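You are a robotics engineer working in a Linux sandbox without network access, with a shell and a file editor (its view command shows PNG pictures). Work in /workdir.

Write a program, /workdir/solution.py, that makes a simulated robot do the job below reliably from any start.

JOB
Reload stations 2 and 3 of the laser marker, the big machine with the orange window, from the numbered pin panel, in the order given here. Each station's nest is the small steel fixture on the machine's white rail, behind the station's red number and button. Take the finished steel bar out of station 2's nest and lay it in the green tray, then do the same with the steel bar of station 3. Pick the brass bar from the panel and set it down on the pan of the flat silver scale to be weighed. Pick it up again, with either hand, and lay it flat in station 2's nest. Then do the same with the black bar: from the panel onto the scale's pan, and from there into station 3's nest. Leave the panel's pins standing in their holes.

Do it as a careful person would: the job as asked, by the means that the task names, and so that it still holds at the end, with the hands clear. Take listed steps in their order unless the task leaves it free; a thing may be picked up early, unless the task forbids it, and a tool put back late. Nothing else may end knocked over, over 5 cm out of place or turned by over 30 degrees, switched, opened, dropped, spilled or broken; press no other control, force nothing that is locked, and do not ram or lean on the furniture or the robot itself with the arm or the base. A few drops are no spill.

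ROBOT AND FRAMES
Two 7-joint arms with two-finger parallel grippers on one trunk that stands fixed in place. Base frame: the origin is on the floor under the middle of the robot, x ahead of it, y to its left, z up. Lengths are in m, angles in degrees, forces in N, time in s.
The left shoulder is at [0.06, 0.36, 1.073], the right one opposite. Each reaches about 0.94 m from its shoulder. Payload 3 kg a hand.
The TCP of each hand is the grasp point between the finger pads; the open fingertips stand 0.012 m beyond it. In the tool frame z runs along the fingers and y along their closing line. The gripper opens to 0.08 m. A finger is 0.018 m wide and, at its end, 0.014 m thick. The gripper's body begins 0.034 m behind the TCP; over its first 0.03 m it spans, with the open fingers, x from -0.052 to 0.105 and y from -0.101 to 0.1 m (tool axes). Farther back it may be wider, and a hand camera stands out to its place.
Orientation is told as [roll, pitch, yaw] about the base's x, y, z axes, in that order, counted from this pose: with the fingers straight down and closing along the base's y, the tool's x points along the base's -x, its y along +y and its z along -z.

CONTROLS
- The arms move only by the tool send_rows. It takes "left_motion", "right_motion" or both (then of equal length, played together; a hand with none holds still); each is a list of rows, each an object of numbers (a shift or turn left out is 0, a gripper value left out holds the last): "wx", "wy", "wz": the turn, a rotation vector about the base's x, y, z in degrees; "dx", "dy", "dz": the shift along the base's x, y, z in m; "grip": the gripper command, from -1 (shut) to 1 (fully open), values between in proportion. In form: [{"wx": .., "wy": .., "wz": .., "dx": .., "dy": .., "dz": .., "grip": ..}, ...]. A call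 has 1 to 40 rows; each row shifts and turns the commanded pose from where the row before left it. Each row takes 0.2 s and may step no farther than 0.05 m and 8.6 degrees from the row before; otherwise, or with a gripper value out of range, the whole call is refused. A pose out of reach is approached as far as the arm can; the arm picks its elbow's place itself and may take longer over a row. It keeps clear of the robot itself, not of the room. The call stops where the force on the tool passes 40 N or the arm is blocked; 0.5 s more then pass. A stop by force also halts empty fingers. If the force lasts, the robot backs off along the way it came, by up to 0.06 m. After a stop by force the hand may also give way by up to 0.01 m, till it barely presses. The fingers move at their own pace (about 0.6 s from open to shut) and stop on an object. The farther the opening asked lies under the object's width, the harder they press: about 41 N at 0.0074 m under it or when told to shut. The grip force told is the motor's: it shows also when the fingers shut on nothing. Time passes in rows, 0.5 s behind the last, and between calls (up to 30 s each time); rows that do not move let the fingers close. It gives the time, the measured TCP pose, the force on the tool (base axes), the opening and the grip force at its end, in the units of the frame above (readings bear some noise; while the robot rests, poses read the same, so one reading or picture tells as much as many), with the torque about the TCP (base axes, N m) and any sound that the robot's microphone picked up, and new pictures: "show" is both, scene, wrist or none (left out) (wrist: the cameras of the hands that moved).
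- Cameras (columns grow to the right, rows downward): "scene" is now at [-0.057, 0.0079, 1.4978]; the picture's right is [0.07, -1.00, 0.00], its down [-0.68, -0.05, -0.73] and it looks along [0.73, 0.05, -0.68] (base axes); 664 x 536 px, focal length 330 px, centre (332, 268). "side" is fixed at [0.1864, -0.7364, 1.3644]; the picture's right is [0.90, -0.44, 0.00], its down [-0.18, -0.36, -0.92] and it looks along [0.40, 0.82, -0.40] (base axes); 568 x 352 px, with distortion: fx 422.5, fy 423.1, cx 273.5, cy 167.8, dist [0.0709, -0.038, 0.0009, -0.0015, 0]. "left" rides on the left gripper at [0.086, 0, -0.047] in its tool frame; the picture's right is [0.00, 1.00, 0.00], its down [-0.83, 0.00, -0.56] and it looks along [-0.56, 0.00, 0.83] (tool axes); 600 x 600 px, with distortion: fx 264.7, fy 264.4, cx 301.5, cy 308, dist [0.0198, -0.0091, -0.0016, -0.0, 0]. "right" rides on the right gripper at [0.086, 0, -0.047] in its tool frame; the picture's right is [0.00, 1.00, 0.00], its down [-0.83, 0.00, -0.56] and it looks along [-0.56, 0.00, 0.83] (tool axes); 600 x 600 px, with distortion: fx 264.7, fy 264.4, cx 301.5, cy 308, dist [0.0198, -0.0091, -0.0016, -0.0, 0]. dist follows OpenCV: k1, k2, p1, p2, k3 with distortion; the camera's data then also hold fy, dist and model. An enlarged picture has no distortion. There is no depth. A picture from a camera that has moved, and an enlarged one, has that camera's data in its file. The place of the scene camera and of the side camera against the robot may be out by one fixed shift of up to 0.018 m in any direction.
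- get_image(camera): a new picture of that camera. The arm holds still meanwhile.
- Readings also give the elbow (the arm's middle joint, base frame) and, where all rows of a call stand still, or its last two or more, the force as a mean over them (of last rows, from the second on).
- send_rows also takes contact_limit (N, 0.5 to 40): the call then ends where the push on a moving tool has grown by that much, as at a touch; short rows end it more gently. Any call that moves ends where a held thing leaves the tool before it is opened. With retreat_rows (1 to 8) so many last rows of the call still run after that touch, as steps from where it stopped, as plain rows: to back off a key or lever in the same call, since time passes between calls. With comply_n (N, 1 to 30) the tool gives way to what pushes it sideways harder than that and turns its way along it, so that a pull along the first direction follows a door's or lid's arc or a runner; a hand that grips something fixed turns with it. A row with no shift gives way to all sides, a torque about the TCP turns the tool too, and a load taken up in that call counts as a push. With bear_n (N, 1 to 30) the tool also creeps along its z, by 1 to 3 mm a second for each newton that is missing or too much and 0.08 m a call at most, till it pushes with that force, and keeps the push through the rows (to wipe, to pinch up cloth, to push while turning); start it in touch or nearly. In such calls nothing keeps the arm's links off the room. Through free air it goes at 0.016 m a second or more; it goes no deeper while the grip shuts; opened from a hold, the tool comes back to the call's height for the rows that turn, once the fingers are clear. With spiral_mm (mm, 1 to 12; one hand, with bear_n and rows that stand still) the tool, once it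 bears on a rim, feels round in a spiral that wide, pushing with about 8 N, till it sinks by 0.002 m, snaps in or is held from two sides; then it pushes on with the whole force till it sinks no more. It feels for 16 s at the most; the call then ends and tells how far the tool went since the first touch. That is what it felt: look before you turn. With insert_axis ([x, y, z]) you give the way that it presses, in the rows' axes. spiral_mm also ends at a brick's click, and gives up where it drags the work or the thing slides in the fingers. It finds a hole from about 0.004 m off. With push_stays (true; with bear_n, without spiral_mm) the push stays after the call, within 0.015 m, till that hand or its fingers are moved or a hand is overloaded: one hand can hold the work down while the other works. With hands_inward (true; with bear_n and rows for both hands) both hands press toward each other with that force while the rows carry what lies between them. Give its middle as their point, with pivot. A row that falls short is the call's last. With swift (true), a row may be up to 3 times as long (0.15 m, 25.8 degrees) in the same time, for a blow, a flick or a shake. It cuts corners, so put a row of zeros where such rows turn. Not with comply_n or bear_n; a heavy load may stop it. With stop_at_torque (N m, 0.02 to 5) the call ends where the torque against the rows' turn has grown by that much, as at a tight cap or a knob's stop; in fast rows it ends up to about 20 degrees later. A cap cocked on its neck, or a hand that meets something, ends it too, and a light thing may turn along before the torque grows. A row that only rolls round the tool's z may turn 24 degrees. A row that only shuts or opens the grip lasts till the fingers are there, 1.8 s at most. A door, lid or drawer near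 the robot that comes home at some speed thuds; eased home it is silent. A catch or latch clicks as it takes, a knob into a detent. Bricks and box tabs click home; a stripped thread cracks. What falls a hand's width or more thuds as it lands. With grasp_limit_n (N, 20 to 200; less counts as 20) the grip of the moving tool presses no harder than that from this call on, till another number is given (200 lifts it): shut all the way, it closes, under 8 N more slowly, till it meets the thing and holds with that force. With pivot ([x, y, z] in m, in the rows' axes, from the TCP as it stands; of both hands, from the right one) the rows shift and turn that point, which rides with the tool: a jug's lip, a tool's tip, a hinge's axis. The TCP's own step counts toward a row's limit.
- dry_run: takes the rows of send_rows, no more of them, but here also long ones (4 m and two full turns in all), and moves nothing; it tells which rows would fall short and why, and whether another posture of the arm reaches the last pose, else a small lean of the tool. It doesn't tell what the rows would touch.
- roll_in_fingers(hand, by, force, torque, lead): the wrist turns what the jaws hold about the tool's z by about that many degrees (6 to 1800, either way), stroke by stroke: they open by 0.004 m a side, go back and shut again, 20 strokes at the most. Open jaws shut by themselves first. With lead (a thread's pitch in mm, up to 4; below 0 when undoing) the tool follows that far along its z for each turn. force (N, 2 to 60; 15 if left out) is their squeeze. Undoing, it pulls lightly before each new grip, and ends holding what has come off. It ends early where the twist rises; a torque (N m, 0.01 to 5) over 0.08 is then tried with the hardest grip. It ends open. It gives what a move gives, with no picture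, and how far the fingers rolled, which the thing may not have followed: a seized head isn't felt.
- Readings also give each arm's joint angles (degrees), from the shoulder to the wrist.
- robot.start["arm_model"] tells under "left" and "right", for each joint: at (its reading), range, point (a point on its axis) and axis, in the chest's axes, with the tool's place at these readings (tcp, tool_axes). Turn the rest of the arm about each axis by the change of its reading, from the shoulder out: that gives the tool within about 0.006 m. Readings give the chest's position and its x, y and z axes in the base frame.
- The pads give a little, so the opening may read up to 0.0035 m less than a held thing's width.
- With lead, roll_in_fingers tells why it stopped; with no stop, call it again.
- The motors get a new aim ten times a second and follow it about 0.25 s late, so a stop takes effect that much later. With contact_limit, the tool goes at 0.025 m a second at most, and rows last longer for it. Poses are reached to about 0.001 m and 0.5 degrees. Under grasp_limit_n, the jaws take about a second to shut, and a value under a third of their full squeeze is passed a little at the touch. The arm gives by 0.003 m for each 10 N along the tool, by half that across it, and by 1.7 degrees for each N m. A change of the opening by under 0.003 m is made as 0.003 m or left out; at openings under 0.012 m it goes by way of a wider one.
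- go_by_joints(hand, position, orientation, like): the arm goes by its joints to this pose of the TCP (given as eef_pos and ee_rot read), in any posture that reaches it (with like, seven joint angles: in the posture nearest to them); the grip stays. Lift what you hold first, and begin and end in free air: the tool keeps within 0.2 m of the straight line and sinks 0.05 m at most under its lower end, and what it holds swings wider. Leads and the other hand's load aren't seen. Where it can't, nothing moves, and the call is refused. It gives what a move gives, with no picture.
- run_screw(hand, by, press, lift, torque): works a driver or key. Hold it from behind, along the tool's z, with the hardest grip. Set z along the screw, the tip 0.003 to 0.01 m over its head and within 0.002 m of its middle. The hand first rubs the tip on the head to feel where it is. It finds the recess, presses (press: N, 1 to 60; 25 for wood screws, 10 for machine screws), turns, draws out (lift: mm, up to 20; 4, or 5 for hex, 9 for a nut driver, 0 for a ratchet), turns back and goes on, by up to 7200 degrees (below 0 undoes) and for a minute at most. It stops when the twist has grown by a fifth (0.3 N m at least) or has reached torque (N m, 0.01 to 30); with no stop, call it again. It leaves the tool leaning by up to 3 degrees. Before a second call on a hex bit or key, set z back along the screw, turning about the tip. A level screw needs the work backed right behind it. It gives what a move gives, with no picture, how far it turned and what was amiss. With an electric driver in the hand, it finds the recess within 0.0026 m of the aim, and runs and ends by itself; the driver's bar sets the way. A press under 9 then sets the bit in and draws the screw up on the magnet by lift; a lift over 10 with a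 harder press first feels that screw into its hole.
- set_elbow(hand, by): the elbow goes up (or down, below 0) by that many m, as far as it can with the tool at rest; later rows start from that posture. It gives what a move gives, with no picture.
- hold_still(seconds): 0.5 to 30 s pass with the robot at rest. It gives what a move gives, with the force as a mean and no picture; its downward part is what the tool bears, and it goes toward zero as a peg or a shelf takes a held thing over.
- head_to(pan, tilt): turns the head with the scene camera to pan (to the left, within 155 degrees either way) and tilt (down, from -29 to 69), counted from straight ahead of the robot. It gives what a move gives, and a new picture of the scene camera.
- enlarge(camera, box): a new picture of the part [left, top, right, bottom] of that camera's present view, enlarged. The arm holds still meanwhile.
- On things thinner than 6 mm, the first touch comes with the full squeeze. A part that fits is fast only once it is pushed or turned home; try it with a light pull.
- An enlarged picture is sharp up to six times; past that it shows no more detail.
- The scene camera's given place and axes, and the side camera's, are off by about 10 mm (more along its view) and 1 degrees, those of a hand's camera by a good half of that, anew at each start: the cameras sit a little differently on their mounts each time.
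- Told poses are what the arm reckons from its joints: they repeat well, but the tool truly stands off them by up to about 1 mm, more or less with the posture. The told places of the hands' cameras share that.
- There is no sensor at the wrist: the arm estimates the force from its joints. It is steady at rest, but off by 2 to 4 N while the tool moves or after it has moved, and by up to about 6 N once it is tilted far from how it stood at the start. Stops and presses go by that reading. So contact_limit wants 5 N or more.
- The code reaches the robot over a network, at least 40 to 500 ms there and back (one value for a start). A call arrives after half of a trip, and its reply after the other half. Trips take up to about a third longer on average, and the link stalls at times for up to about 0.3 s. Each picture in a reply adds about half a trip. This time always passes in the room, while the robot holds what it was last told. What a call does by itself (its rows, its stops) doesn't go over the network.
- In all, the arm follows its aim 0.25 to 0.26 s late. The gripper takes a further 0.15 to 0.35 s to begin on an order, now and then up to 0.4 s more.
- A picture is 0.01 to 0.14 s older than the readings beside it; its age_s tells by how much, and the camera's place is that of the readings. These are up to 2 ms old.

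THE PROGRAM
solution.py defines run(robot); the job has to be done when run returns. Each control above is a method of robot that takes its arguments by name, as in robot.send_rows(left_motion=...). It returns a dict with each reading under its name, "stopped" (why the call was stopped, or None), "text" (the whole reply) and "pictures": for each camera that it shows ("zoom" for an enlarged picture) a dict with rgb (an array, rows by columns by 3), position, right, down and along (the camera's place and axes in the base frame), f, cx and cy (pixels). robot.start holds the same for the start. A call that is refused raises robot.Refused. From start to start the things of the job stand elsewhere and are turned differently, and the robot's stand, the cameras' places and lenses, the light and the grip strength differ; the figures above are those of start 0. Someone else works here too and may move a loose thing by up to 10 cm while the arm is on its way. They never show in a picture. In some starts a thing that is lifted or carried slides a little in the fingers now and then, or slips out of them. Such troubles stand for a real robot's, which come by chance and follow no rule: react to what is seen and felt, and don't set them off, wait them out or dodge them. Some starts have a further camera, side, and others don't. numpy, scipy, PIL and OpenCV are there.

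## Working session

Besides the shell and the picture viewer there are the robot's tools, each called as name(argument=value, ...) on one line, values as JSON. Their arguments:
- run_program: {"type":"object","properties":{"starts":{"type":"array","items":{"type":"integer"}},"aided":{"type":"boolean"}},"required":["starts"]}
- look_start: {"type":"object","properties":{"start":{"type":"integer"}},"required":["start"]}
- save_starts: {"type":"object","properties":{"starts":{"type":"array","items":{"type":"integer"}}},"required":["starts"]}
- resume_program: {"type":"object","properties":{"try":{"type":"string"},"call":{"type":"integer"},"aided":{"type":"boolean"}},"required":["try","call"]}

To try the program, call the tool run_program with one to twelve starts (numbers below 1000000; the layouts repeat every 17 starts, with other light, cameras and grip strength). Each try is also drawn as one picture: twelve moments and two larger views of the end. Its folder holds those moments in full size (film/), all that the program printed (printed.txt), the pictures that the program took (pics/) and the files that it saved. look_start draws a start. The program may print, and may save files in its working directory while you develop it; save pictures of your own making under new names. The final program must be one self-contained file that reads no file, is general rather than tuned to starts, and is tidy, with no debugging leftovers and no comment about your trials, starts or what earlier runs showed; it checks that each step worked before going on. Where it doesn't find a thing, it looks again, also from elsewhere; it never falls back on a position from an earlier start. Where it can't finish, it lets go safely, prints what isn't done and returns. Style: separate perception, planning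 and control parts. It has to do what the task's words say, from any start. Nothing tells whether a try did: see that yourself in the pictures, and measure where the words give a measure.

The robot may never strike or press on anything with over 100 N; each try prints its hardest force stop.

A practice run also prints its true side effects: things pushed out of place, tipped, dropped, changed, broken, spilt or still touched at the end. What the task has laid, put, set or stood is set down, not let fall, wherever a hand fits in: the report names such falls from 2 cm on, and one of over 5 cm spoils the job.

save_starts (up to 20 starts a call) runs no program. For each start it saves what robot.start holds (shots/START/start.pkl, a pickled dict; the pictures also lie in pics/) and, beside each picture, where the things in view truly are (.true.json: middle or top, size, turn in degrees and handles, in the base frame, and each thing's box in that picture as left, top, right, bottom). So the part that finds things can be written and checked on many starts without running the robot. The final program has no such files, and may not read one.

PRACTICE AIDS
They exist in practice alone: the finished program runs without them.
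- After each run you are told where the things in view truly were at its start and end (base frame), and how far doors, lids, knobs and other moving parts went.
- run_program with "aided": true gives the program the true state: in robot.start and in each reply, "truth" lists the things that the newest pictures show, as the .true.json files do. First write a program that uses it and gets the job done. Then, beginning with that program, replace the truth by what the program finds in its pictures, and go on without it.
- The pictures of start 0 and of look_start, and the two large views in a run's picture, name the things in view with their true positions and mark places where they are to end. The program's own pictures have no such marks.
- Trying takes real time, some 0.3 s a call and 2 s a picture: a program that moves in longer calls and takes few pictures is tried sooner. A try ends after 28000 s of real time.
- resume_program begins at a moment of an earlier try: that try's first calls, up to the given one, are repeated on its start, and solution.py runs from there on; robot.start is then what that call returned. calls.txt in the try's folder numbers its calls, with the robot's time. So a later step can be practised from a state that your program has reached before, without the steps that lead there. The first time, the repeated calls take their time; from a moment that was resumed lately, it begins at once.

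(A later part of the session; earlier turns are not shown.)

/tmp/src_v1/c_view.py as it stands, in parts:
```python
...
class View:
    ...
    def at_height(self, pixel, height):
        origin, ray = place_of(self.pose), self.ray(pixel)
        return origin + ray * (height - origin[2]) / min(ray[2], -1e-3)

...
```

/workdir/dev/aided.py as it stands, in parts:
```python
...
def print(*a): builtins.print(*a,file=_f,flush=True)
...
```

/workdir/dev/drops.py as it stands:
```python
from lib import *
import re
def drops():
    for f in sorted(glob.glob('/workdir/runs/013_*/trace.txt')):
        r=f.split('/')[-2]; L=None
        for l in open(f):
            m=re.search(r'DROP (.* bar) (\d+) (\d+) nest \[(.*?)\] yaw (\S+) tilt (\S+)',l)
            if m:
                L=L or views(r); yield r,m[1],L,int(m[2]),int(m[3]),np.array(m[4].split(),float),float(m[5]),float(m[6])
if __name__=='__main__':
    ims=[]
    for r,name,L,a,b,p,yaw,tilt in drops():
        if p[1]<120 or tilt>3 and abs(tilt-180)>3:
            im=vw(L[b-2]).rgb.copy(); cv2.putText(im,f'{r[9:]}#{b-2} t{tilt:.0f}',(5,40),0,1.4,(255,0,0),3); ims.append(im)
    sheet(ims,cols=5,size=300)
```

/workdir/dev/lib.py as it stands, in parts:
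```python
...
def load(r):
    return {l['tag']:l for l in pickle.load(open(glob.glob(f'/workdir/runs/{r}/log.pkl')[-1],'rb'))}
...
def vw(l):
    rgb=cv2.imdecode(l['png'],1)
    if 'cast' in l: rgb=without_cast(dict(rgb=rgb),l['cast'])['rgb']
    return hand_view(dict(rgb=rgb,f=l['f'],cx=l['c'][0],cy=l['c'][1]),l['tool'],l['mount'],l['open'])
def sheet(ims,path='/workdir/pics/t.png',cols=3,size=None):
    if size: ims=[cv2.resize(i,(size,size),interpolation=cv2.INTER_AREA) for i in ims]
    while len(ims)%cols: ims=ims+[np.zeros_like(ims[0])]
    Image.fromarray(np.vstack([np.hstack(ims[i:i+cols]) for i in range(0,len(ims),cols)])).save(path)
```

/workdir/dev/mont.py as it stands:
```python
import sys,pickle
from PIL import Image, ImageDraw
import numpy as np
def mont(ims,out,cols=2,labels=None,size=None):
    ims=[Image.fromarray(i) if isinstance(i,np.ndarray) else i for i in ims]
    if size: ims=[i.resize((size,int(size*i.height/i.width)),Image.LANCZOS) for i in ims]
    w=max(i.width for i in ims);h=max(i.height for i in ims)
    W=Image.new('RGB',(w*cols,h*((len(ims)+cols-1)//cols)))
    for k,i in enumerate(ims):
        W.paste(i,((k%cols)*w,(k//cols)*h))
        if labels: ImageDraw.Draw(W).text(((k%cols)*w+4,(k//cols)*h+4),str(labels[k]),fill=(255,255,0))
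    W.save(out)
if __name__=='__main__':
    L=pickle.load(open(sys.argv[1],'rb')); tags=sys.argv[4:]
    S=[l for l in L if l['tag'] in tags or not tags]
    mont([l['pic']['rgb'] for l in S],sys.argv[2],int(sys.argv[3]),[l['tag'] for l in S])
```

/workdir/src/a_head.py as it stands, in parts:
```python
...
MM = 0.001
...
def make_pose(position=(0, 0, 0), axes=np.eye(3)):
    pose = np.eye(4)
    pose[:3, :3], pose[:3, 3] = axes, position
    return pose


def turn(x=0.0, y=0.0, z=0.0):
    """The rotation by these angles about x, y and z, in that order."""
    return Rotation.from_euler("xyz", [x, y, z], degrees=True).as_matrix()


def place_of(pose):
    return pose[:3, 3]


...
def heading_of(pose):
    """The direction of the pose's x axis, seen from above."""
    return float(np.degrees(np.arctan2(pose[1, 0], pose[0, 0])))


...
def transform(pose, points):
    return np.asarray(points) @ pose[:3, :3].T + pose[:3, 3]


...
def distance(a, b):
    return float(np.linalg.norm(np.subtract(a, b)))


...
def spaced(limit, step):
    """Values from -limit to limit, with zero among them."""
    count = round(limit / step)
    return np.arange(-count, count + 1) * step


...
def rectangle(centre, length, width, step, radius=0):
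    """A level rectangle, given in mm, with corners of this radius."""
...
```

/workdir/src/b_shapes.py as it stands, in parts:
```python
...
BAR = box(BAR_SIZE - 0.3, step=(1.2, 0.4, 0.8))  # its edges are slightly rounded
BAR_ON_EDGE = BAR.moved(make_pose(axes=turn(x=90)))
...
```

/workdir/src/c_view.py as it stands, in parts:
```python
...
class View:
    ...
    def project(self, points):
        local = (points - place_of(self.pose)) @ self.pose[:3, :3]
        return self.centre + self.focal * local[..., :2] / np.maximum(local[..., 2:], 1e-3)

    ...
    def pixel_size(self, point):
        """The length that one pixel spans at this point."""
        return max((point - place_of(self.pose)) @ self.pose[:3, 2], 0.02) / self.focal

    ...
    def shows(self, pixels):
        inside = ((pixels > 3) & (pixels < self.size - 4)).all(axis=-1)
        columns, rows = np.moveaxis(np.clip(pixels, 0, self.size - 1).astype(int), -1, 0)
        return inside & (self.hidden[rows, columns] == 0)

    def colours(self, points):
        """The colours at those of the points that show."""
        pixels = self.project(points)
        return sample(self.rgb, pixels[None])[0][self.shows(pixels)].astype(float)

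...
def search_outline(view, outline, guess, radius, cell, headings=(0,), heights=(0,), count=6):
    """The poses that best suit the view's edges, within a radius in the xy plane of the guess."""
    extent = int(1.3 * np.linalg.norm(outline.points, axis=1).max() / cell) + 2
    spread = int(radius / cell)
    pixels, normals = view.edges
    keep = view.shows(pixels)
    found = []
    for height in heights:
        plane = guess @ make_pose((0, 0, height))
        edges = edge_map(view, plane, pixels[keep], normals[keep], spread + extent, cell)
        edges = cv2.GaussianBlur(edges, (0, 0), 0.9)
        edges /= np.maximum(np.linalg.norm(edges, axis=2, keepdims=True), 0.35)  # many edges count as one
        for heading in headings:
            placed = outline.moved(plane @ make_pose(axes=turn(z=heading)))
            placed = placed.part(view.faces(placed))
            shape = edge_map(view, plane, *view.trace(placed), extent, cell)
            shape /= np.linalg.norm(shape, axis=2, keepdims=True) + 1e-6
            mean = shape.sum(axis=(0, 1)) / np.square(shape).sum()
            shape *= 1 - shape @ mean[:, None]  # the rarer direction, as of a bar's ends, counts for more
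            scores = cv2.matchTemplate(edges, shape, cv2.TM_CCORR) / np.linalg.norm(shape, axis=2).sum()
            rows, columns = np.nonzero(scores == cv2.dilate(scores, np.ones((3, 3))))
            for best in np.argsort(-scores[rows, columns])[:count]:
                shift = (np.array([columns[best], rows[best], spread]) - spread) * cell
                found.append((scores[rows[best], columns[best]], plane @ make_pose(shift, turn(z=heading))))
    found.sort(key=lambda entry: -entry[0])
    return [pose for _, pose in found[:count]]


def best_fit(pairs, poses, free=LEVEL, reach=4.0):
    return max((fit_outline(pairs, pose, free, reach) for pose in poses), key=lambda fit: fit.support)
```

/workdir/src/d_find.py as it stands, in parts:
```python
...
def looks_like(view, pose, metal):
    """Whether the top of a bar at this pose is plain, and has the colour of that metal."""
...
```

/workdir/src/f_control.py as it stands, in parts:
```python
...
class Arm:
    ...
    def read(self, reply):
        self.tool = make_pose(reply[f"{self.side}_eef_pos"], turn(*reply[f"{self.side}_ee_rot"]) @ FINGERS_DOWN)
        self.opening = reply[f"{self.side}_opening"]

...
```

```bash
cd /workdir; cat src/h_job.py; cat dev/lib.py dev/recorder.py build.sh
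```

```text
# ----------------------------------------------------------------------------
# The job
# ----------------------------------------------------------------------------

ATTEMPTS = 6


class Job:
    """The steps of the job, each of which takes a bar somewhere and checks that it lies there."""

    def __init__(self, robot):
        self.robot = robot
        self.arms = {side: Arm(robot, side) for side in ("left", "right")}
        self.left, self.right = self.arms.values()
        self.scout = Scout()
        self.leans = {}     # with which the right hand reaches each station
        self.weighed = None

    def steps(self):
        return [
            ("find the stations, the panel, the tray and the scale", self.survey),
            ("lay the steel bar of station 2 in the tray", partial(self.unload, 2, 0.035)),
            ("lay the steel bar of station 3 in the tray", partial(self.unload, 3, -0.035)),
            ("weigh the brass bar", partial(self.weigh, "brass")),
            ("lay the brass bar in station 2", partial(self.reload, 2)),
            ("weigh the black bar", partial(self.weigh, "black")),
            ("lay the black bar in station 3", partial(self.reload, 3)),
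        ]

    def survey(self):
        for arm in self.arms.values():
            arm.calibrate()
        self.scout.survey(self.arms)

    def unload(self, station, offset):
        arm, scout = self.right, self.scout
        lean = self.leans[station] = scout.least_lean(arm, scout.nests[station])
        nest = scout.locate_nest(arm, over(scout.nests[station], LOOK_HEIGHT, scout.heading, lean), station, 0.018)
        bar = Bar("steel", nest, station=station)
        scout.bars.append(bar)
        self.transfer(arm, bar, lean, partial(self.put_in_tray, offset=offset))

    def weigh(self, metal):
        self.right.rest()
        middle = self.scout.slots[3]
        bar = Bar(metal, middle, roam=0.2)
        self.scout.bars.append(bar)
        self.transfer(self.left, bar, self.scout.least_lean(self.left, middle), self.put_on_scale)
        self.left.rest()
        self.robot.hold_still(seconds=2)
        self.weighed = bar

    def reload(self, station):
        self.transfer(self.right, self.weighed, self.leans[station], partial(self.put_in_nest, station=station))

    def transfer(self, arm, bar, lean, put):
        """Picks a bar up and puts it down, and after a mishap starts again from where the bar is."""
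        for attempt in range(1, ATTEMPTS + 1):
            try:
                if arm.load is None:
                    self.pick(arm, bar, lean)
                return put(arm, bar)
            except Mishap as mishap:
                if isinstance(mishap, Slipped):
                    bar.pose = facing(mishap.pose, 0)
                if attempt == ATTEMPTS:
                    raise

    def finish(self):
        """Sets down on the pan what a hand still holds, and takes the hands out of the way."""
        for arm in sorted(self.arms.values(), key=lambda arm: arm.load is not None):
            try:
                if arm.load is not None:
                    self.set_down(arm, lying_on(self.scout.scale))
                arm.rest()
            except (Trouble, self.robot.Refused) as trouble:
                print(f"The {arm.side} hand is not back at rest: {trouble}.")

    # Picking up

    def pick(self, arm, bar, lean):
        scout = self.scout
        if abs(arm.opening - FINGER_GAP) > 0.003:
            arm.open_to(FINGER_GAP)
        if not bar.station:
            scout.locate_bar(arm, bar, lean)
        if bar.shape is BAR_ON_EDGE:
            self.tip_over(arm, bar, lean)
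            scout.locate_bar(arm, bar, lean)
        if bar.station:
            tool = over(scout.nests[bar.station], CARRY_HEIGHT, scout.heading, lean)
            bar.pose = spot = scout.locate_nest(arm, tool, bar.station)
            scout.look_closely(arm, bar, 0.002, 0)
        else:
            spot = grip_spot(bar.pose, scout.controls())
        if spot is None:
            raise Trouble(f"the {bar.metal} bar lies too near a control")
        self.grasp(arm, bar, over(spot, GRIP_HEIGHT, scout.heading, lean))

    def grasp(self, arm, bar, tool):
        """Feels down beside a bar, to what it lies on or into a nest's gap, and closes the fingers."""
        underside = height_of(bar.pose) - HALF_HEIGHT
        arm.come_down(with_tips_at(tool, underside), (0.016, 0.009))
        touched = arm.feel_down_to(height_of(tool))
        if tip_height(arm.tool) > underside + 0.004:
            raise Mishap(f"the fingers don't get down beside the {bar.metal} bar")
        arm.open_to(0)
        bar.station = None
        if not 0.009 < arm.opening < 0.015:
            raise Mishap(f"the fingers have missed the {bar.metal} bar")
        held = at_height(bar.pose, tip_height(arm.tool) + HALF_HEIGHT) if touched else bar.pose
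        arm.load = inverse(arm.tool) @ held
        self.scout.look_at_load(arm)

    def tip_over(self, arm, bar, lean):
        """Lays a bar that stands on its edge flat, by a push against its upper part."""
        spot = grip_spot(bar.pose, self.scout.controls())
        if spot is None:
            raise Trouble(f"the {bar.metal} bar stands too near a control")
        tool = with_tips_at(over(spot, 0, self.scout.heading, lean), height_of(spot) + 0.002)
        arm.come_down(tool, (0.012,))
        arm.feel_to(tool)
        arm.feel_to(shifted(arm.aim, 0.017 * tool[:3, 1]))
        bar.pose = shifted(bar.pose, 0.0095 * tool[:3, 1] - 0.0035 * UP)

    # Putting down

    def set_down(self, arm, spot):
        """Lowers the load over a spot until it or the fingertips touch, lets go and tells where it lies."""
        tool = holding_at(spot, arm.tool, arm.load)
        tool = with_tips_at(tool, max(tip_height(tool), height_of(spot) - HALF_HEIGHT))
        arm.travel(shifted(tool, 0.012 * UP), self.scout.safe_height(arm))
        if not arm.feel_down_to(height_of(tool) - 0.025):
            raise Mishap("there is nothing under the bar to set it on")
        held = facing(arm.tool @ arm.load, 0)
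        lying = at_height(held, min(height_of(held), tip_height(arm.tool) + HALF_HEIGHT))
        arm.rise_to(height_of(arm.tool) + MM)  # so that the opening fingers don't drag the surface along
        arm.open_to(FINGER_GAP)
        return lying

    def put_on(self, arm, bar, surface, locate, size, offset=0.0):
        """Sets a bar down on a loose thing, which locate finds, and checks that it lies inside this size."""
        height = self.scout.safe_height(arm)
        tool = at_height(holding_at(lying_on(surface, offset), arm.tool, arm.load), height)
        bar.pose = self.set_down(arm, lying_on(locate(arm, tool), offset))
        arm.rise_to(height_of(bar.pose) + CARRY_HEIGHT)
        seen = self.scout.look_closely(arm, bar, 0.008, 0.004)
        if not (seen and lies_within(bar.pose, locate(arm, at_height(arm.aim, height)), **size)):
            raise Mishap(f"the {bar.metal} bar doesn't lie where it should")

    def put_in_tray(self, arm, bar, offset):
        self.put_on(arm, bar, self.scout.tray, self.scout.locate_tray, TRAY_FLOOR, offset)

    def put_on_scale(self, arm, bar):
        self.put_on(arm, bar, self.scout.scale, self.scout.locate_scale, PAN)

    def put_in_nest(self, arm, bar, station):
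        scout = self.scout
        if abs(place_of(inverse(arm.load))[0]) > 0.0075:
            self.put_on_scale(arm, bar)
            raise Mishap(f"the {bar.metal} bar is not held by its middle")
        for aim in NEST_AIMS:
            ahead = shifted(scout.nests[station], turn(z=scout.heading) @ (0.02, 0, 0))
            tool = at_height(holding_at(ahead, arm.tool, arm.load), height_of(ahead) + HOVER_HEIGHT)
            nest = scout.locate_nest(arm, tool, station)
            scout.look_at_load(arm)
            tool = holding_at(nest @ make_pose(aim), arm.tool, arm.load)
            arm.come_down(tool, (0.022, 0.014, 0.008))
            if arm.feel_down_to(height_of(tool) - 0.006) and height_of(arm.tool) < height_of(tool) + 0.002:
                break
        else:
            raise Trouble(f"the {bar.metal} bar doesn't go down into the nest of station {station}")
        arm.open_to(FINGER_GAP)
        bar.station = station
        bar.pose = nest = scout.locate_nest(arm, at_height(arm.aim, scout.safe_height(arm)), station)
        if not (scout.look_closely(arm, bar, 0.002, 0) and lies_within(bar.pose, nest, **SEAT)):
            raise Mishap(f"the {bar.metal} bar is not seated in the nest of station {station}")


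def run(robot):
    job = Job(robot)
    steps = job.steps()
    for done, (_, step) in enumerate(steps):
        try:
            step()
        except (Trouble, robot.Refused) as trouble:
            print(f"Stopped: {trouble}. Not done: {'; '.join(name for name, _ in steps[done:])}.")
            break
    job.finish()
import glob,pickle,sys
import numpy as np, cv2
from PIL import Image
for _f in sorted(glob.glob('/workdir/src/[a-y]_*.py')): exec(compile(open(_f).read(),_f,'exec'))
from mont import mont
np.set_printoptions(precision=2,suppress=True,linewidth=170)
U=np.array([1,1,0])/2**.5; V=np.array([-1,1,0])/2**.5; M=np.stack([U,V,UP],1)
def load(r):
    return {l['tag']:l for l in pickle.load(open(glob.glob(f'/workdir/runs/{r}/log.pkl')[-1],'rb'))}
def tool_of(l): return make_pose(l['p'],l['R'])
def draw(view,outlines,scale=1,crop=None):
    im=cv2.resize(view.rgb,None,fx=scale,fy=scale,interpolation=cv2.INTER_CUBIC)
    for o in outlines:
        idx,n,g=view.match(o); px=(view.project(o.points[idx])+.5)*scale-.5
        for p,e in zip(px,g):
            cv2.circle(im,(int(p[0]*16),int(p[1]*16)),16,(0,255,0) if abs(e)<1.2 else (255,0,255),-1,cv2.LINE_AA,4)
    if crop: im=im[crop[1]*scale:crop[3]*scale,crop[0]*scale:crop[2]*scale]
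    return im
def six(p): return np.r_[p[:3,3]*1e3,Rotation.from_matrix(p[:3,:3]).as_rotvec(degrees=True)]
import os
def mounts(r):
    """calibrated mounts of a logged run (cached per start number)"""
    n=r.split('start')[1]; f=f'/workdir/dev/mount_{n}.pkl'
    if os.path.exists(f): return pickle.load(open(f,'rb'))
    out={}
    g=glob.glob(f'/workdir/runs/009_start{n}'); L=load(f'009_start{n}' if g else f'007_start{n}')
    for s in ('right','left'):
        ls=[L[f'{s}_g80'],L[f'{s}_g24']] if g else [L[f'{s}_f80'],L.get('s2_pick0_far' if s=='right' else 'braL_pick0_far',L[f'{s}_f80'])]
        out[s]=find_camera_mount([(undist(l['pic']),l['open']) for l in ls],inverse(tool_of(ls[0]))@camera_pose(ls[0]['pic']))
    pickle.dump(out,open(f,'wb')); return out
def undist(pic):
    if 'dist' not in pic: return pic
    K=np.array([[pic['f'],0,pic['cx']-.5],[0,pic['fy'],pic['cy']-.5],[0,0,1]]); K2=K.copy(); K2[1,1]=K[0,0]
    return dict(pic,rgb=cv2.undistort(pic['rgb'],K,np.array(pic['dist'],float),None,K2))
def view_of(l,m,pic=None): return hand_view(undist(l['pic']),tool_of(l),m[l['side']],l['open'])
def rectify(view,pose,ra,rb,res):
    a,b=np.meshgrid(np.arange(ra[0],ra[1],res),np.arange(rb[0],rb[1],res))
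    return sample(view.rgb,view.project(transform(pose,np.dstack([a,b,0*a])*MM)))
def true(l,name,near=None):
    c=[t for t in l['truth'] if t['name']==name]
    if not c: return None
    t=min(c,key=lambda t:0 if near is None else distance(t.get('centre',t.get('top')),near))
    return make_pose(t.get('centre',t.get('top')),turn(z=t['yaw']-90))

def views(r):
    L=pickle.load(open(glob.glob(f'/workdir/runs/{r}/views.pkl')[-1],'rb'))
    if int(r[:3])<=13:
        C={s:colour_cast(dict(rgb=np.array(Image.open(f'/workdir/runs/{r}/pics/000_{s}.png').convert('RGB')))) for s in('left','right')}
        for l in L: l['cast']=C[l['side']]
    return L
def vw(l):
    rgb=cv2.imdecode(l['png'],1)
    if 'cast' in l: rgb=without_cast(dict(rgb=rgb),l['cast'])['rgb']
    return hand_view(dict(rgb=rgb,f=l['f'],cx=l['c'][0],cy=l['c'][1]),l['tool'],l['mount'],l['open'])
def sheet(ims,path='/workdir/pics/t.png',cols=3,size=None):
    if size: ims=[cv2.resize(i,(size,size),interpolation=cv2.INTER_AREA) for i in ims]
    while len(ims)%cols: ims=ims+[np.zeros_like(ims[0])]
    Image.fromarray(np.vstack([np.hstack(ims[i:i+cols]) for i in range(0,len(ims),cols)])).save(path)


# ---- development recorder ----
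import pickle, time, traceback, builtins
np.set_printoptions(precision=1,suppress=True,linewidth=200)
_f=open('trace.txt','w'); LOG=[]; CALLS=[]; S=dict(clock=0,depth=0,truth=[],calls=0,job=None,seen={})
def log(*a): builtins.print('%6.1f %3d'%(S['clock'],S['calls']),' '*S['depth'],*a,file=_f,flush=True)
def _fmt(x):
    if isinstance(x,np.ndarray) and x.shape==(4,4): return '(%.1f %.1f %.1f h%.1f)'%(*(x[:3,3]*1e3),heading_of(x))
    if isinstance(x,Fit): return '%s s%.2f n%d'%(_fmt(x.pose),x.support,x.seen)
    if isinstance(x,Bar): return x.metal+_fmt(x.pose)
    if isinstance(x,Arm): return x.side
    if isinstance(x,(int,float,str,bool,np.bool_,type(None))): return str(round(x,4) if isinstance(x,float) else x)
    return ''
def _vs(pose,names):
    c=[t for t in S['truth'] if any(n in t['name'] for n in names) and 'button' not in t['name'] and 'marked' not in t['name'] and t['name']!='parts scale']
    if not c or pose is None: return ''
    pos=lambda t:np.array(t.get('centre',t.get('top')))+([0,0,.003] if 'nest' in t['name'] else 0)
    t=min(c,key=lambda t:distance(pos(t),pose[:3,3]))
    return 'ERR %s %.1f tilt %s'%((pose[:3,3]-pos(t))@turn(z=45)*1e3,(heading_of(pose)-t['yaw']+45)%90-45,t.get('tilt'))
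class Rec:
    def __init__(s,r): s.r=r; s.start=r.start; s.Refused=r.Refused
    def __getattr__(s,n):
        def f(**k):
            o=getattr(s.r,n)(**k); S['calls']+=1; S['clock']=o.get('clock',S['clock'])
            if o.get('truth'):
                S['truth']=o['truth']
                for t in o['truth']:
                    if t['name'] in('done tray','parts scale pan','brass bar','black aluminium bar'):
                        p=np.array(t.get('centre',t.get('top'))); q=S['seen'].get(t['name'],p); S['seen'][t['name']]=p
                        if distance(p,q)>(.0015 if 'bar' not in t['name'] else .01) and ('bar' not in t['name'] or abs(p[2]-q[2])<.003 and p[2]<.9): log('MOVED',t['name'],(p-q)@turn(z=45)*1e3,t['yaw'])
            if o.get('stopped') and 'as was asked' not in o['stopped']: log('STOP',o['stopped'][:80])
            for l in o['text'].split('\n'):
                if 'heard' in l: log('HEARD',l[:80])
            return o
        return f
def _wrap(owner,name,after=None,enter=False):
    fn=owner[name] if isinstance(owner,dict) else getattr(owner,name,None)
    if fn is None: return
    def g(*a,**k):
        args=' '.join(_fmt(x) for x in a).strip()
        if enter: log('>',name,args); S['depth']+=1
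        t0=time.process_time()
        try: r=fn(*a,**k)
        except Exception as e:
            if enter: S['depth']-=1
            log('!',name,repr(e)); raise
        if enter: S['depth']-=1; return r
        if a and isinstance(a[0],View): CALLS.append((name,a[0].n,a[1:],{x:('EDGE' if y is BAR_ON_EDGE else 'BAR' if y is BAR else y) for x,y in k.items()},r.pose if isinstance(r,Fit) else r))
        log('-',name,'' if after else args,'=',_fmt(r),after(r,*a) if after else '','cpu%.0f'%(time.process_time()-t0) if time.process_time()-t0>3 else ''); return r
    if isinstance(owner,dict): owner[name]=g
    else: setattr(owner,name,g)
_G=globals(); _p=lambda r:r.pose if isinstance(r,Fit) else r
_wrap(_G,'find_nest',lambda r,v,*a:'#%d '%v.n+_vs(r,['nest']))
_wrap(_G,'find_tray',lambda r,v,*a:'#%d '%v.n+_vs(r,['done tray']))
_wrap(_G,'find_scale',lambda r,v,*a:'#%d '%v.n+_vs(r,['scale pan']))
_wrap(_G,'find_bar',lambda r,v,*a:'#%d r%g l%.3f '%(v.n,a[2],a[3])+_vs(_p(r),[' bar']))
_wrap(_G,'find_held_bar',lambda r,v,e:'#%d '%v.n+_vs(r,[' bar'])+('' if r is None else ' shift %s'%((r-e)[:3,3]@turn(z=45)*1e3)))
_wrap(Arm,'feel_to',lambda r,a,d:'%s tips %.1f'%(_fmt(a.tool),tip_height(a.tool)*1e3))
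_wrap(Arm,'come_down',lambda r,a,p,h:'miss %s %.2f goal %s'%(((a.tool-p)[:3,3]-h[-1]*UP)@turn(z=45)*1e3,angle_between(a.tool,p),_fmt(p)))
_wrap(Scout,'least_lean')
for n in [n for n in vars(Job) if n.split('_')[0] in('survey','unload','weigh','reload','pick','put','finish','tip') and n!='put_on']: _wrap(Job,n,enter=True)
_look=Arm.look
def look(s,*a,**k):
    v=_look(s,*a,**k); v.n=len(LOG)
    LOG.append(dict(png=cv2.imencode('.png',v.rgb,[cv2.IMWRITE_PNG_COMPRESSION,1])[1],f=v.focal,c=v.centre+.5,tool=s.tool,mount=s.mount,open=s.opening,load=s.load,side=s.side,truth=S['truth'],clock=S['clock'])); return v
Arm.look=look
_run=run
def run(robot):
    try: _run(Rec(robot))
    except Exception: log(traceback.format_exc()); builtins.print('CRASH')
    finally: log('END'); pickle.dump(LOG,open('views.pkl','wb')); pickle.dump(CALLS,open('finds.pkl','wb'))
#!/bin/sh
cd /workdir; cat src/[a-y]_*.py > solution.py; [ "$1" = dev ] && cat dev/recorder.py >> solution.py; python3 -c "import ast;ast.parse(open('solution.py').read())"; wc -l solution.py
```

```bash
cd /workdir; cat dev/t12.py dev/mkset.py dev/dropper.py dev/odd.py dev/sv.py; cat /tmp/bash_jobs.1000/2cf80800cf2d/stdout; ps aux | grep t12 | head -3; ls runs | tr '\n' ' '
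```

```text
"""rank of the true bar in the coarse search"""
from lib import *
import time
from multiprocessing import Pool
cv2.setNumThreads(1)
S=pickle.load(open('dev/barset.pkl','rb'))
TOP=rectangle((0,0,3),69.7,12.7,.6); TOPE=rectangle((0,0,6.5),69.7,5.7,.6)
def one(s):
    v=vw(s['l']); m,c,yaw,tilt=s['bar']; edge=45<tilt<135; out=[]
    if s['drop']: g=make_pose([*s['start'][:2],c[2]+.003],turn(z=45)); rad=.13; lee=.012
    else: g=at_height(s['args'][1],c[2]); rad=s['args'][2]; lee=0
    cell = max(0.8 * MM, 1.5 * v.pixel_size(place_of(g)), rad / 150)
    for shape in ((BAR_ON_EDGE,TOPE) if edge else (BAR,TOP)):
        P=search_outline(v,shape,g,rad,cell,spaced(90,3),spaced(lee,3*cell),300)
        px=v.project(c); ok=[distance(v.project(place_of(p)),px)<8 and abs((heading_of(p)-yaw+90)%180-90)<5 for p in P]
        look=[looks_like(v,p,m) for p in P]; 
        good=[o for o,l in zip(ok,look) if l]
        out+=[ok.index(True) if True in ok else 999, good.index(True) if True in good else 999]
    return s['tag'],m,tilt,out,(c-place_of(g))[:2]*1e3,bool(v.shows(v.project(c)))
with Pool(2) as p: R=p.map(one,[s for s in S if s['kind']=='wide' and s['bar']])
A=np.array([r[3] for r in R if r[5]]); print(len(A),(A==0).mean(0),(A<8).mean(0),(A<300).mean(0))
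for r in R:
    if r[5] and max(r[3][1],r[3][3])>3: print(*r)
"""collects views with bars and their truth into dev/barset.pkl"""
from drops import *
S=[]; NAME={'steel bar':'steel','brass bar':'brass','black aluminium bar':'black'}
def bars(l): return [(NAME[t['name']],np.array(t['centre']),t['yaw']-90,t.get('tilt',0)) for t in l['truth'] if t['name'] in NAME]
for r,name,L,a,b,p,yaw,tilt in drops():
    if p[2]>100: continue
    for n in range(a,b):
        l=L[n]; B=[x for x in bars(l) if x[0]==NAME[name] and abs(x[2]+90-yaw)<.5]
        if B: S.append(dict(tag=f'{r}#{n}',l=l,bar=B[0],all=bars(l),kind=('wide' if l['f']<300 else 'zoom' if n==b-2 or b-a<5 else 'close'),drop=True,start=place_of(L[a]['tool'])))
for r in sorted(glob.glob('/workdir/runs/012_*')+glob.glob('/workdir/runs/011_*')):
    r=r.split('/')[-1]; L=views(r); seen=set()
    for name,n,a,k,res in pickle.load(open(f'/workdir/runs/{r}/finds.pkl','rb')):
        if name!='find_bar' or n in seen: continue
        seen.add(n); l=L[n]; B=[x for x in bars(l) if x[0]==a[0] and distance(x[1],place_of(a[1]))<a[2]+.006]
        B=min(B,key=lambda x:distance(x[1],place_of(a[1]))) if B else None
        S.append(dict(tag=f'{r}#{n}',l=l,bar=B,all=bars(l),kind='wide' if a[2]>.1 else 'close' if a[2]>.004 else 'nest',drop=False,args=a,kw=k))
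pickle.dump(S,open('/workdir/dev/barset.pkl','wb'))
import collections; print(collections.Counter((s['kind'],s['drop'],s['bar'] is not None) for s in S))


def _run(robot):
    job=Job(robot); job.survey(); sc=job.scout; arm=job.right
    rng=np.random.default_rng(int(abs(place_of(job.right.mount)[0])*1e9)%2**31)
    for st in (2,3):
        job.leans[st]=sc.least_lean(arm,sc.nests[st]); sc.locate_nest(arm,over(sc.nests[st],LOOK_HEIGHT,sc.heading,job.leans[st]),st,.018)
    def near(name,p):
        c=[t for t in S['truth'] if t['name']==name and distance(t['centre'],p)<.2]
        return min(c,key=lambda t:distance(t['centre'],p)) if c else None
    def shots(name,pose,lean):
        first=len(LOG); tool=over(make_pose(place_of(pose),turn(z=45)),LOOK_HEIGHT,sc.heading,lean)
        for o in outlooks(tool)[:2]:
            if arm.can_reach(o): arm.travel(o,sc.safe_height(arm)); arm.look()
        t=near(name,place_of(pose))
        if t is None: log('DROP lost',first); return None
        P=make_pose(t['centre'],turn(z=t['yaw']-90))
        try:
            arm.travel(over(P,.1,sc.heading,lean),sc.safe_height(arm)); arm.look(); arm.look(place_of(P),.13)
            arm.travel(at_height(over(P,0,sc.heading,lean),max(height_of(P)+HOVER_HEIGHT,.0)),sc.safe_height(arm)); arm.look(place_of(P),.096)
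        except Trouble as e: log('hover failed',e)
        n=min((2,3),key=lambda s:distance(place_of(sc.nests[s]),place_of(P)))
        log('DROP',name,first,len(LOG),'nest',place_of(inverse(sc.nests[n])@P)*1e3,'yaw',t['yaw'],'tilt',t.get('tilt'),t['size'])
        return P
    def grab(P,lean):
        arm.open_to(FINGER_GAP); tool=over(P,GRIP_HEIGHT,sc.heading,lean)
        arm.travel(shifted(tool,.03*UP),sc.safe_height(arm)); arm.feel_down_to(height_of(tool)); arm.open_to(0)
        arm.rise_to(sc.safe_height(arm)); return arm.opening>.003
    def drop(st,v,name):
        N=sc.nests[st]; goal=place_of(sc.tray) if name=='steel bar' or rng.random()<.3 else place_of(sc.scale); d=goal-place_of(N); d[2]=0; d/=d@turn(z=45)[:,1]
        hand=lambda v:make_pose(place_of(N)+d*v+CARRY_HEIGHT*UP,turn(z=45)@turn(x=roll)@turn(y=-job.leans[st])@FINGERS_DOWN)
        roll=rng.uniform(-12,12); back=min(.07,max(v,0))
        arm.travel(hand(v-back),sc.safe_height(arm))
        rows=[dict(r) for r in rows_for(hand(v-back),hand(v+.03*(back>0)))]; rows[max(0,len(rows)-2)]['grip']=-.4
        arm.aim=hand(v+.03*(back>0)); arm.send(rows+[{}]); log('dropped at',v)
        return arm.tool
    for st,name in ((2,'steel bar'),(3,'steel bar'),(2,'brass bar'),(3,'black aluminium bar')):
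        P=sc.nests[st]
        if name!='steel bar':
            try: job.weigh(name[:5].strip()); P=job.weighed.pose; arm.travel(over(P,.1,45,0),1.0); arm.look(); P=make_pose(near(name,place_of(P))['centre'],turn(z=45))
            except Exception as e: log('weigh failed',repr(e)); job.left.rest(); continue
        for k in range(6 if name=='steel bar' else 3):
            try:
                if not grab(P,job.leans[st]): log('grab failed'); break
                v=rng.uniform(.25,.58) if k<(3 if name=='steel bar' else 2) else rng.uniform(0,.06)
                P=shots(name,drop(st,v,name),job.leans[st])
                if P is None: break
            except Trouble as e: log('trouble',e); break
        arm.open_to(FINGER_GAP); arm.rest()
"""prints what is unusual in the traces of a run"""
import sys,glob,re,numpy as np
for f in sorted(glob.glob(f'/workdir/runs/{sys.argv[1]}_*/trace.txt'),key=lambda f:int(re.findall(r'start(\d+)',f)[0])):
    L=open(f).read().split('\n'); out=[]; step=''
    for l in L:
        if re.search(r'> (unload|weigh|reload)',l): step=l.split('> ')[1][:11]
        odd=re.search(r' (!|STOP|HEARD|Traceback|tip_over) |MOVED (b|.*\d\d\.)',l) or (' = None #' in l and step)
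        m=re.search(r'ERR \[(.*?)\]',l)
        if m and step and np.abs(np.array(m[1].split(),float)).max()>(3.5 if 'scale' in l or 'tray' in l or 'r0.2' in l or 'r0.13' in l else 2): odd=True
        m=re.search(r'shift \[(.*?)\]',l)
        if m and np.abs(np.array(m[1].split(),float)).max()>2: odd=True
        if odd: out.append('   '+step+'|'+re.sub(r'\s+',' ',l)[:150])
    print(f.split('/')[-2],L[-2].split()[:2],'feels',sum('feel_to' in l for l in L),'leans',[l.split('=')[1].strip() for l in L if 'least_lean' in l]); 
    for o in out[:int(sys.argv[2]) if len(sys.argv)>2 else 14]: print(o)
import sys; from lib import *
L=views(sys.argv[1]); ims=[]
for n in map(int,sys.argv[2:]):
    im=vw(L[n]).rgb.copy(); cv2.putText(im,str(n),(5,25),0,0.9,(255,0,0),2); ims.append(im)
    print(n,[(t['name'],np.round(t.get('centre',t.get('top')),3),t['yaw'],t.get('tilt')) for t in L[n]['truth'] if ' bar' in t['name']])
sheet(ims,cols=min(3,len(ims)),size=600 if len(ims)<=3 else 480)
Counter({('close', False, True): 93, ('wide', True, True): 91, ('wide', False, True): 59, ('nest', False, True): 47, ('zoom', True, True): 30, ('close', True, True): 29, ('wide', False, False): 18, ('close', False, False): 12, ('nest', False, False): 1})
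002_start0 003_start0 004_start0 005_start0 005_start3 006_start0 006_start3 007_start1 007_start10 007_start13 007_start15 007_start16 007_start2 007_start4 007_start5 007_start7 007_start8 008_start0 008_start1 008_start15 008_start8 009_start0 009_start11 009_start12 009_start13 009_start14 009_start3 009_start6 009_start9 010_start3 010_start4 011_start1 011_start3 012_start17 012_start18 012_start19 012_start20 012_start21 012_start22 012_start23 012_start24 012_start25 012_start26 013_start2 013_start5 013_start6 013_start9 
```

View /workdir/start0/pics/000_scene.png

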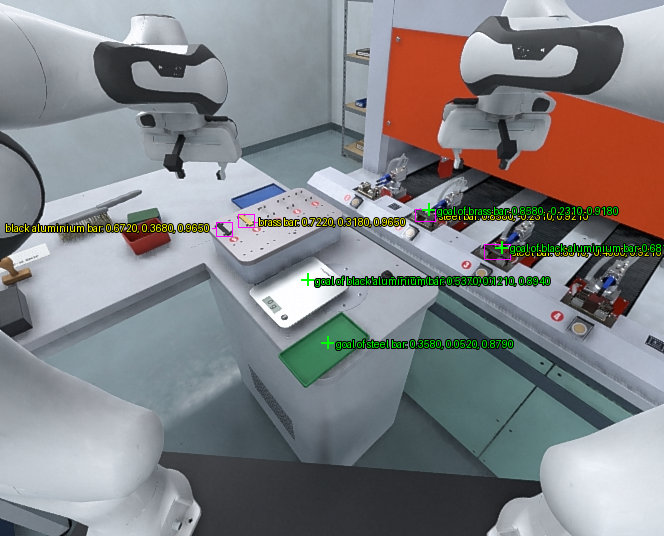

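```bash
cd /workdir; cat /tmp/bash_jobs.1000/2cf80800cf2d/stdout | tail -30; kill -- -$(cat /tmp/bash_jobs.1000/2cf80800cf2d/pid); cat dev/drops.py; python3 - <<'E'
import sys; sys.path.insert(0,'dev')
from drops import *
for r,name,L,a,b,p,yaw,tilt in drops(): print(r,name[:5],a,b,p.round(),yaw,tilt)
print(cv2.__version__, hasattr(cv2,'createLineSegmentDetector'))
E
```

```text
Counter({('close', False, True): 93, ('wide', True, True): 91, ('wide', False, True): 59, ('nest', False, True): 47, ('zoom', True, True): 30, ('close', True, True): 29, ('wide', False, False): 18, ('close', False, False): 12, ('nest', False, False): 1})
from lib import *
import re
def drops():
    for f in sorted(glob.glob('/workdir/runs/013_*/trace.txt')):
        r=f.split('/')[-2]; L=None
        for l in open(f):
            m=re.search(r'DROP (.* bar) (\d+) (\d+) nest \[(.*?)\] yaw (\S+) tilt (\S+)',l)
            if m:
                L=L or views(r); yield r,m[1],L,int(m[2]),int(m[3]),np.array(m[4].split(),float),float(m[5]),float(m[6])
if __name__=='__main__':
    ims=[]
    for r,name,L,a,b,p,yaw,tilt in drops():
        if p[1]<120 or tilt>3 and abs(tilt-180)>3:
            im=vw(L[b-2]).rgb.copy(); cv2.putText(im,f'{r[9:]}#{b-2} t{tilt:.0f}',(5,40),0,1.4,(255,0,0),3); ims.append(im)
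    sheet(ims,cols=5,size=300)
013_start2 steel 26 31 [-100.  344.  -42.] 77.0 0.0
013_start2 steel 31 36 [115. 390. -42.] -112.0 0.0
013_start2 steel 36 41 [-91. 306. -42.] 141.0 180.0
013_start2 steel 41 46 [ 99. 562. -37.] -46.0 179.0
013_start2 steel 46 51 [ 51. 260. -42.] -52.0 180.0
013_start2 steel 51 56 [102. 555. -37.] 147.0 1.0
013_start2 steel 56 61 [  2.  38. -17.] -54.0 180.0
013_start2 brass 68 73 [ 20. 392. -22.] 134.0 1.0
013_start2 brass 73 78 [ 20. 346. -40.] 155.0 0.0
013_start2 black 85 90 [ 43. 487. -23.] 136.0 1.0
013_start2 black 90 95 [-16. 388. -22.] 134.0 1.0
013_start2 black 95 99 [-20.  30. -26.] 107.0 90.0
013_start5 steel 21 26 [ 89. 469. -38.] -39.0 180.0
013_start5 brass 33 38 [ 18. 524. -43.] 101.0 0.0
013_start5 brass 38 43 [ 11. 427. -23.] -57.0 179.0
013_start5 brass 43 48 [  1.  38. -18.] -33.0 180.0
013_start5 black 55 59 [ 87. 454. 133.] 135.0 4.0
013_start6 steel 75 80 [104. 483. -34.] 19.0 172.0
013_start6 steel 80 85 [ 58. 351. -43.] 135.0 0.0
013_start6 brass 92 97 [ 19. 416. -18.] 134.0 89.0
013_start6 brass 97 102 [108. 435. -43.] -71.0 180.0
013_start6 black 109 114 [ 75. 568. -24.] 134.0 1.0
013_start9 steel 26 31 [-115.  362.  -42.] -123.0 0.0
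013_start9 steel 31 36 [ 50. 288. -42.] 133.0 0.0
013_start9 steel 36 41 [ 84. 469. -36.] 75.0 90.0
013_start9 steel 41 46 [ 91. 550. -36.] -154.0 90.0
013_start9 brass 54 59 [ 16. 260. -42.] -71.0 180.0
013_start9 brass 59 64 [ 19. 426. -22.] 163.0 1.0
013_start9 brass 64 69 [  2.  45. -17.] 147.0 0.0
013_start9 black 76 81 [ -0. 420. -22.] 135.0 1.0
013_start9 black 81 86 [ 58. 516. -23.] 134.0 1.0
013_start9 black 86 91 [  8.  28. -16.] -153.0 4.0
4.12.0 True
```

```bash
cd /workdir; python3 - <<'E'
p='/workdir/src/c_view.py'; s=open(p).read()
old=s[s.index("            rows, columns = np.nonzero(scores == cv2.dilate"):s.index("def best_fit")]
new='''            rows, columns = np.nonzero(scores == cv2.dilate(scores, np.ones((3, 3))))
            peaks = np.c_[scores[rows, columns], (columns - spread) * cell, (rows - spread) * cell]
            found += [(*peak, height, heading) for peak in peaks[np.argsort(-peaks[:, 0])[:count]].tolist()]
    return [guess @ make_pose(shift, turn(z=heading)) for _, *shift, heading in sorted(found, reverse=True)[:count]]


'''
open(p,'w').write(s.replace(old,new))
E
cat > dev/t12.py <<'E'
"""rank of the true bar in the coarse search"""
from lib import *
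import time
from multiprocessing import Pool
cv2.setNumThreads(1)
S=pickle.load(open('dev/barset.pkl','rb'))
TOP=rectangle((0,0,3),69.7,12.7,.6); TOPE=rectangle((0,0,6.5),69.7,5.7,.6)
def one(s):
    t0=time.time()
    v=vw(s['l']); m,c,yaw,tilt=s['bar']; edge=45<tilt<135; out=[]
    if s['drop']: g=make_pose([*s['start'][:2],c[2]+.003],turn(z=45)); rad=.13; lee=.008
    else: g=at_height(s['args'][1],c[2]); rad=s['args'][2]; lee=0
    cell = max(0.8 * MM, 1.5 * v.pixel_size(place_of(g)), rad / 120)
    for shape in ((BAR_ON_EDGE,TOPE) if edge else (BAR,TOP)):
        P=search_outline(v,shape,g,rad,cell,spaced(90,3),spaced(lee,.008),100)
        px=v.project(c); ok=[distance(v.project(place_of(p)),px)<8 and abs((heading_of(p)-yaw+90)%180-90)<5 for p in P]
        look=[looks_like(v,p,m) for p in P]; 
        good=[o for o,l in zip(ok,look) if l]
        out+=[ok.index(True) if True in ok else 999, good.index(True) if True in good else 999]
    return s['tag'],m,tilt,out,(c-place_of(g))[:2]*1e3,bool(v.shows(v.project(c))),round(time.time()-t0,1)
with Pool(2) as p: R=p.map(one,[s for s in S if s['kind']=='wide' and s['bar']])
A=np.array([r[3] for r in R if r[5]]); print(len(A),(A==0).mean(0),(A<8).mean(0),(A<300).mean(0),np.mean([r[-1] for r in R]))
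for r in R:
    if r[5] and max(r[3][1],r[3][3])>3: print(*r)
E
export OMP_NUM_THREADS=1 OPENBLAS_NUM_THREADS=1; time python3 dev/t12.py
```

```text
150 [0.84 0.86 0.79 0.82] [0.89 0.87 0.87 0.87] [0.93 0.88 0.93 0.88] 1.9
013_start2#46 steel 180 [8, 8, 8, 8] [ 55.3 -67.1] True 2.2
013_start2#95 black 90 [999, 999, 999, 999] [-16.6 -19.6] True 2.2
013_start2#96 black 90 [999, 999, 999, 999] [-16.6 -19.6] True 1.9
013_start2#97 black 90 [999, 999, 999, 999] [-16.6 -19.6] True 2.9
013_start6#76 steel 172 [0, 999, 0, 999] [-14.2   0. ] True 2.5
013_start6#80 steel 0 [0, 0, 0, 999] [ 19.7 -27.1] True 2.5
013_start6#93 brass 89 [0, 999, 0, 999] [ 19.5 -21.2] True 2.5
013_start6#94 brass 89 [7, 999, 6, 0] [ 19.5 -21.2] True 3.1
013_start9#32 steel 0 [0, 0, 5, 5] [ 21.5 -29.5] True 1.9
013_start9#36 steel 90 [999, 999, 999, 999] [ 24.5 -28.5] True 2.1
013_start9#37 steel 90 [999, 999, 999, 999] [ 24.5 -28.5] True 2.0
013_start9#38 steel 90 [999, 999, 999, 999] [ 24.5 -28.5] True 3.1
013_start9#41 steel 90 [999, 999, 999, 999] [ 24.1 -38.1] True 2.0
013_start9#42 steel 90 [999, 999, 999, 999] [ 24.1 -38.1] True 2.0
013_start9#43 steel 90 [999, 999, 999, 999] [ 24.1 -38.1] True 2.7
012_start18#51 black 0 [0, 999, 0, 999] [-102.13   99.5 ] True 0.9
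012_start18#52 black 0 [0, 999, 0, 999] [-102.13   99.5 ] True 1.0
012_start20#38 brass 1 [0, 999, 0, 999] [ 0.54 -0.9 ] True 0.9
012_start22#39 brass 1 [0, 999, 5, 999] [ 0.12 -0.28] True 0.9
012_start24#38 steel 0 [999, 999, 999, 999] [  32.06 -108.39] True 1.2
012_start24#40 steel 0 [94, 15, 65, 10] [  32.06 -108.39] True 1.2
012_start26#41 brass 1 [0, 999, 0, 999] [-0.73 -0.16] True 1.0
real	2m28.044s
user	4m43.369s
sys	0m0.525s
```

```bash
cd /workdir; cat > dev/t13.py <<'E'
from lib import *
S={s['tag']:s for s in pickle.load(open('dev/barset.pkl','rb'))}
ims=[]
for t in sys.argv[1:]:
    s=S[t]; v=vw(s['l']); m,c,yaw,tilt=s['bar']; px=v.project(c); r=int(.055/v.pixel_size(c))
    im=cv2.getRectSubPix(v.rgb,(2*r,2*r),tuple(map(float,px))); im=cv2.resize(im,(300,300),interpolation=cv2.INTER_CUBIC); cv2.putText(im,t[6:],(2,18),0,.6,(255,0,255),2); ims.append(im)
    P=make_pose(c,turn(z=yaw)); pts=np.array([(x,0,3) for x in spaced(30,10)])*MM
    print(t,m,s['l'].get('cast'),v.colours(transform(P,pts)).astype(int).tolist())
sheet(ims,cols=5)
E
python3 dev/t13.py 013_start2#46 013_start2#95 013_start2#97 013_start6#76 013_start6#80 013_start6#93 013_start6#94 013_start9#36 013_start9#41 012_start18#51 012_start20#38 012_start22#39 012_start24#38 012_start24#40 012_start26#41
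```

```text
013_start2#46 steel [0.95 1.   1.01] [[146, 144, 146], [137, 134, 136], [131, 131, 133], [125, 125, 128], [116, 116, 118], [118, 119, 122], [104, 106, 108]]
013_start2#95 black [0.95 1.   1.01] [[163, 157, 168], [116, 114, 122], [38, 37, 39], [19, 21, 23], [50, 48, 44], [122, 112, 95], [84, 75, 66]]
013_start2#97 black [0.95 1.   1.01] [[183, 178, 189], [133, 131, 140], [43, 42, 45], [28, 28, 32], [7, 6, 6], [167, 150, 131], [123, 107, 90]]
013_start6#76 steel [3.37 1.   0.79] [[74, 166, 167], [84, 170, 171], [154, 173, 174], [98, 167, 167], [86, 166, 167], [72, 162, 163], [68, 153, 153]]
013_start6#80 steel [3.37 1.   0.79] [[56, 125, 126], [60, 136, 136], [67, 150, 152], [71, 160, 163], [178, 178, 178], [201, 199, 201], [177, 214, 215]]
013_start6#93 brass [3.37 1.   0.79] [[43, 72, 27], [109, 148, 91], [168, 168, 89], [182, 182, 92], [201, 201, 109], [213, 213, 130], [162, 222, 156]]
013_start6#94 brass [3.37 1.   0.79] [[211, 211, 127], [227, 227, 162], [230, 230, 183], [230, 230, 187], [226, 226, 182], [71, 195, 156], [222, 221, 212]]
013_start9#36 steel [0.98 1.   1.01] [[100, 167, 118], [96, 159, 114], [92, 142, 106], [227, 224, 222], [64, 95, 73], [85, 126, 96], [64, 125, 84]]
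013_start9#41 steel [0.98 1.   1.01] [[71, 140, 93], [70, 136, 91], [70, 121, 84], [192, 190, 187], [61, 107, 74], [73, 136, 92], [78, 144, 98]]
012_start18#51 black [0.97 1.   1.02] [[33, 36, 37], [35, 37, 39], [40, 41, 42], [45, 47, 49], [53, 53, 54], [61, 61, 61], [74, 75, 75]]
012_start20#38 brass [1.46 1.   1.05] [[248, 251, 147], [255, 255, 162], [255, 255, 162], [255, 255, 160], [251, 251, 152], [202, 248, 148], [211, 236, 136]]
012_start22#39 brass [2.23 1.   0.66] [[98, 193, 161], [112, 234, 212], [252, 252, 248], [155, 255, 255], [255, 255, 255], [255, 255, 255], [255, 255, 255]]
012_start24#38 steel [1.03 1.   1.03] [[99, 87, 87], [98, 85, 86], [95, 85, 87], [97, 90, 90]]
012_start24#40 steel [1.03 1.   1.03] [[98, 90, 90], [98, 89, 91], [94, 86, 85], [94, 84, 84]]
012_start26#41 brass [2.42 1.   0.54] [[132, 240, 255], [227, 249, 255], [167, 248, 255], [191, 247, 255], [104, 244, 255], [103, 242, 255], [241, 236, 255]]
```

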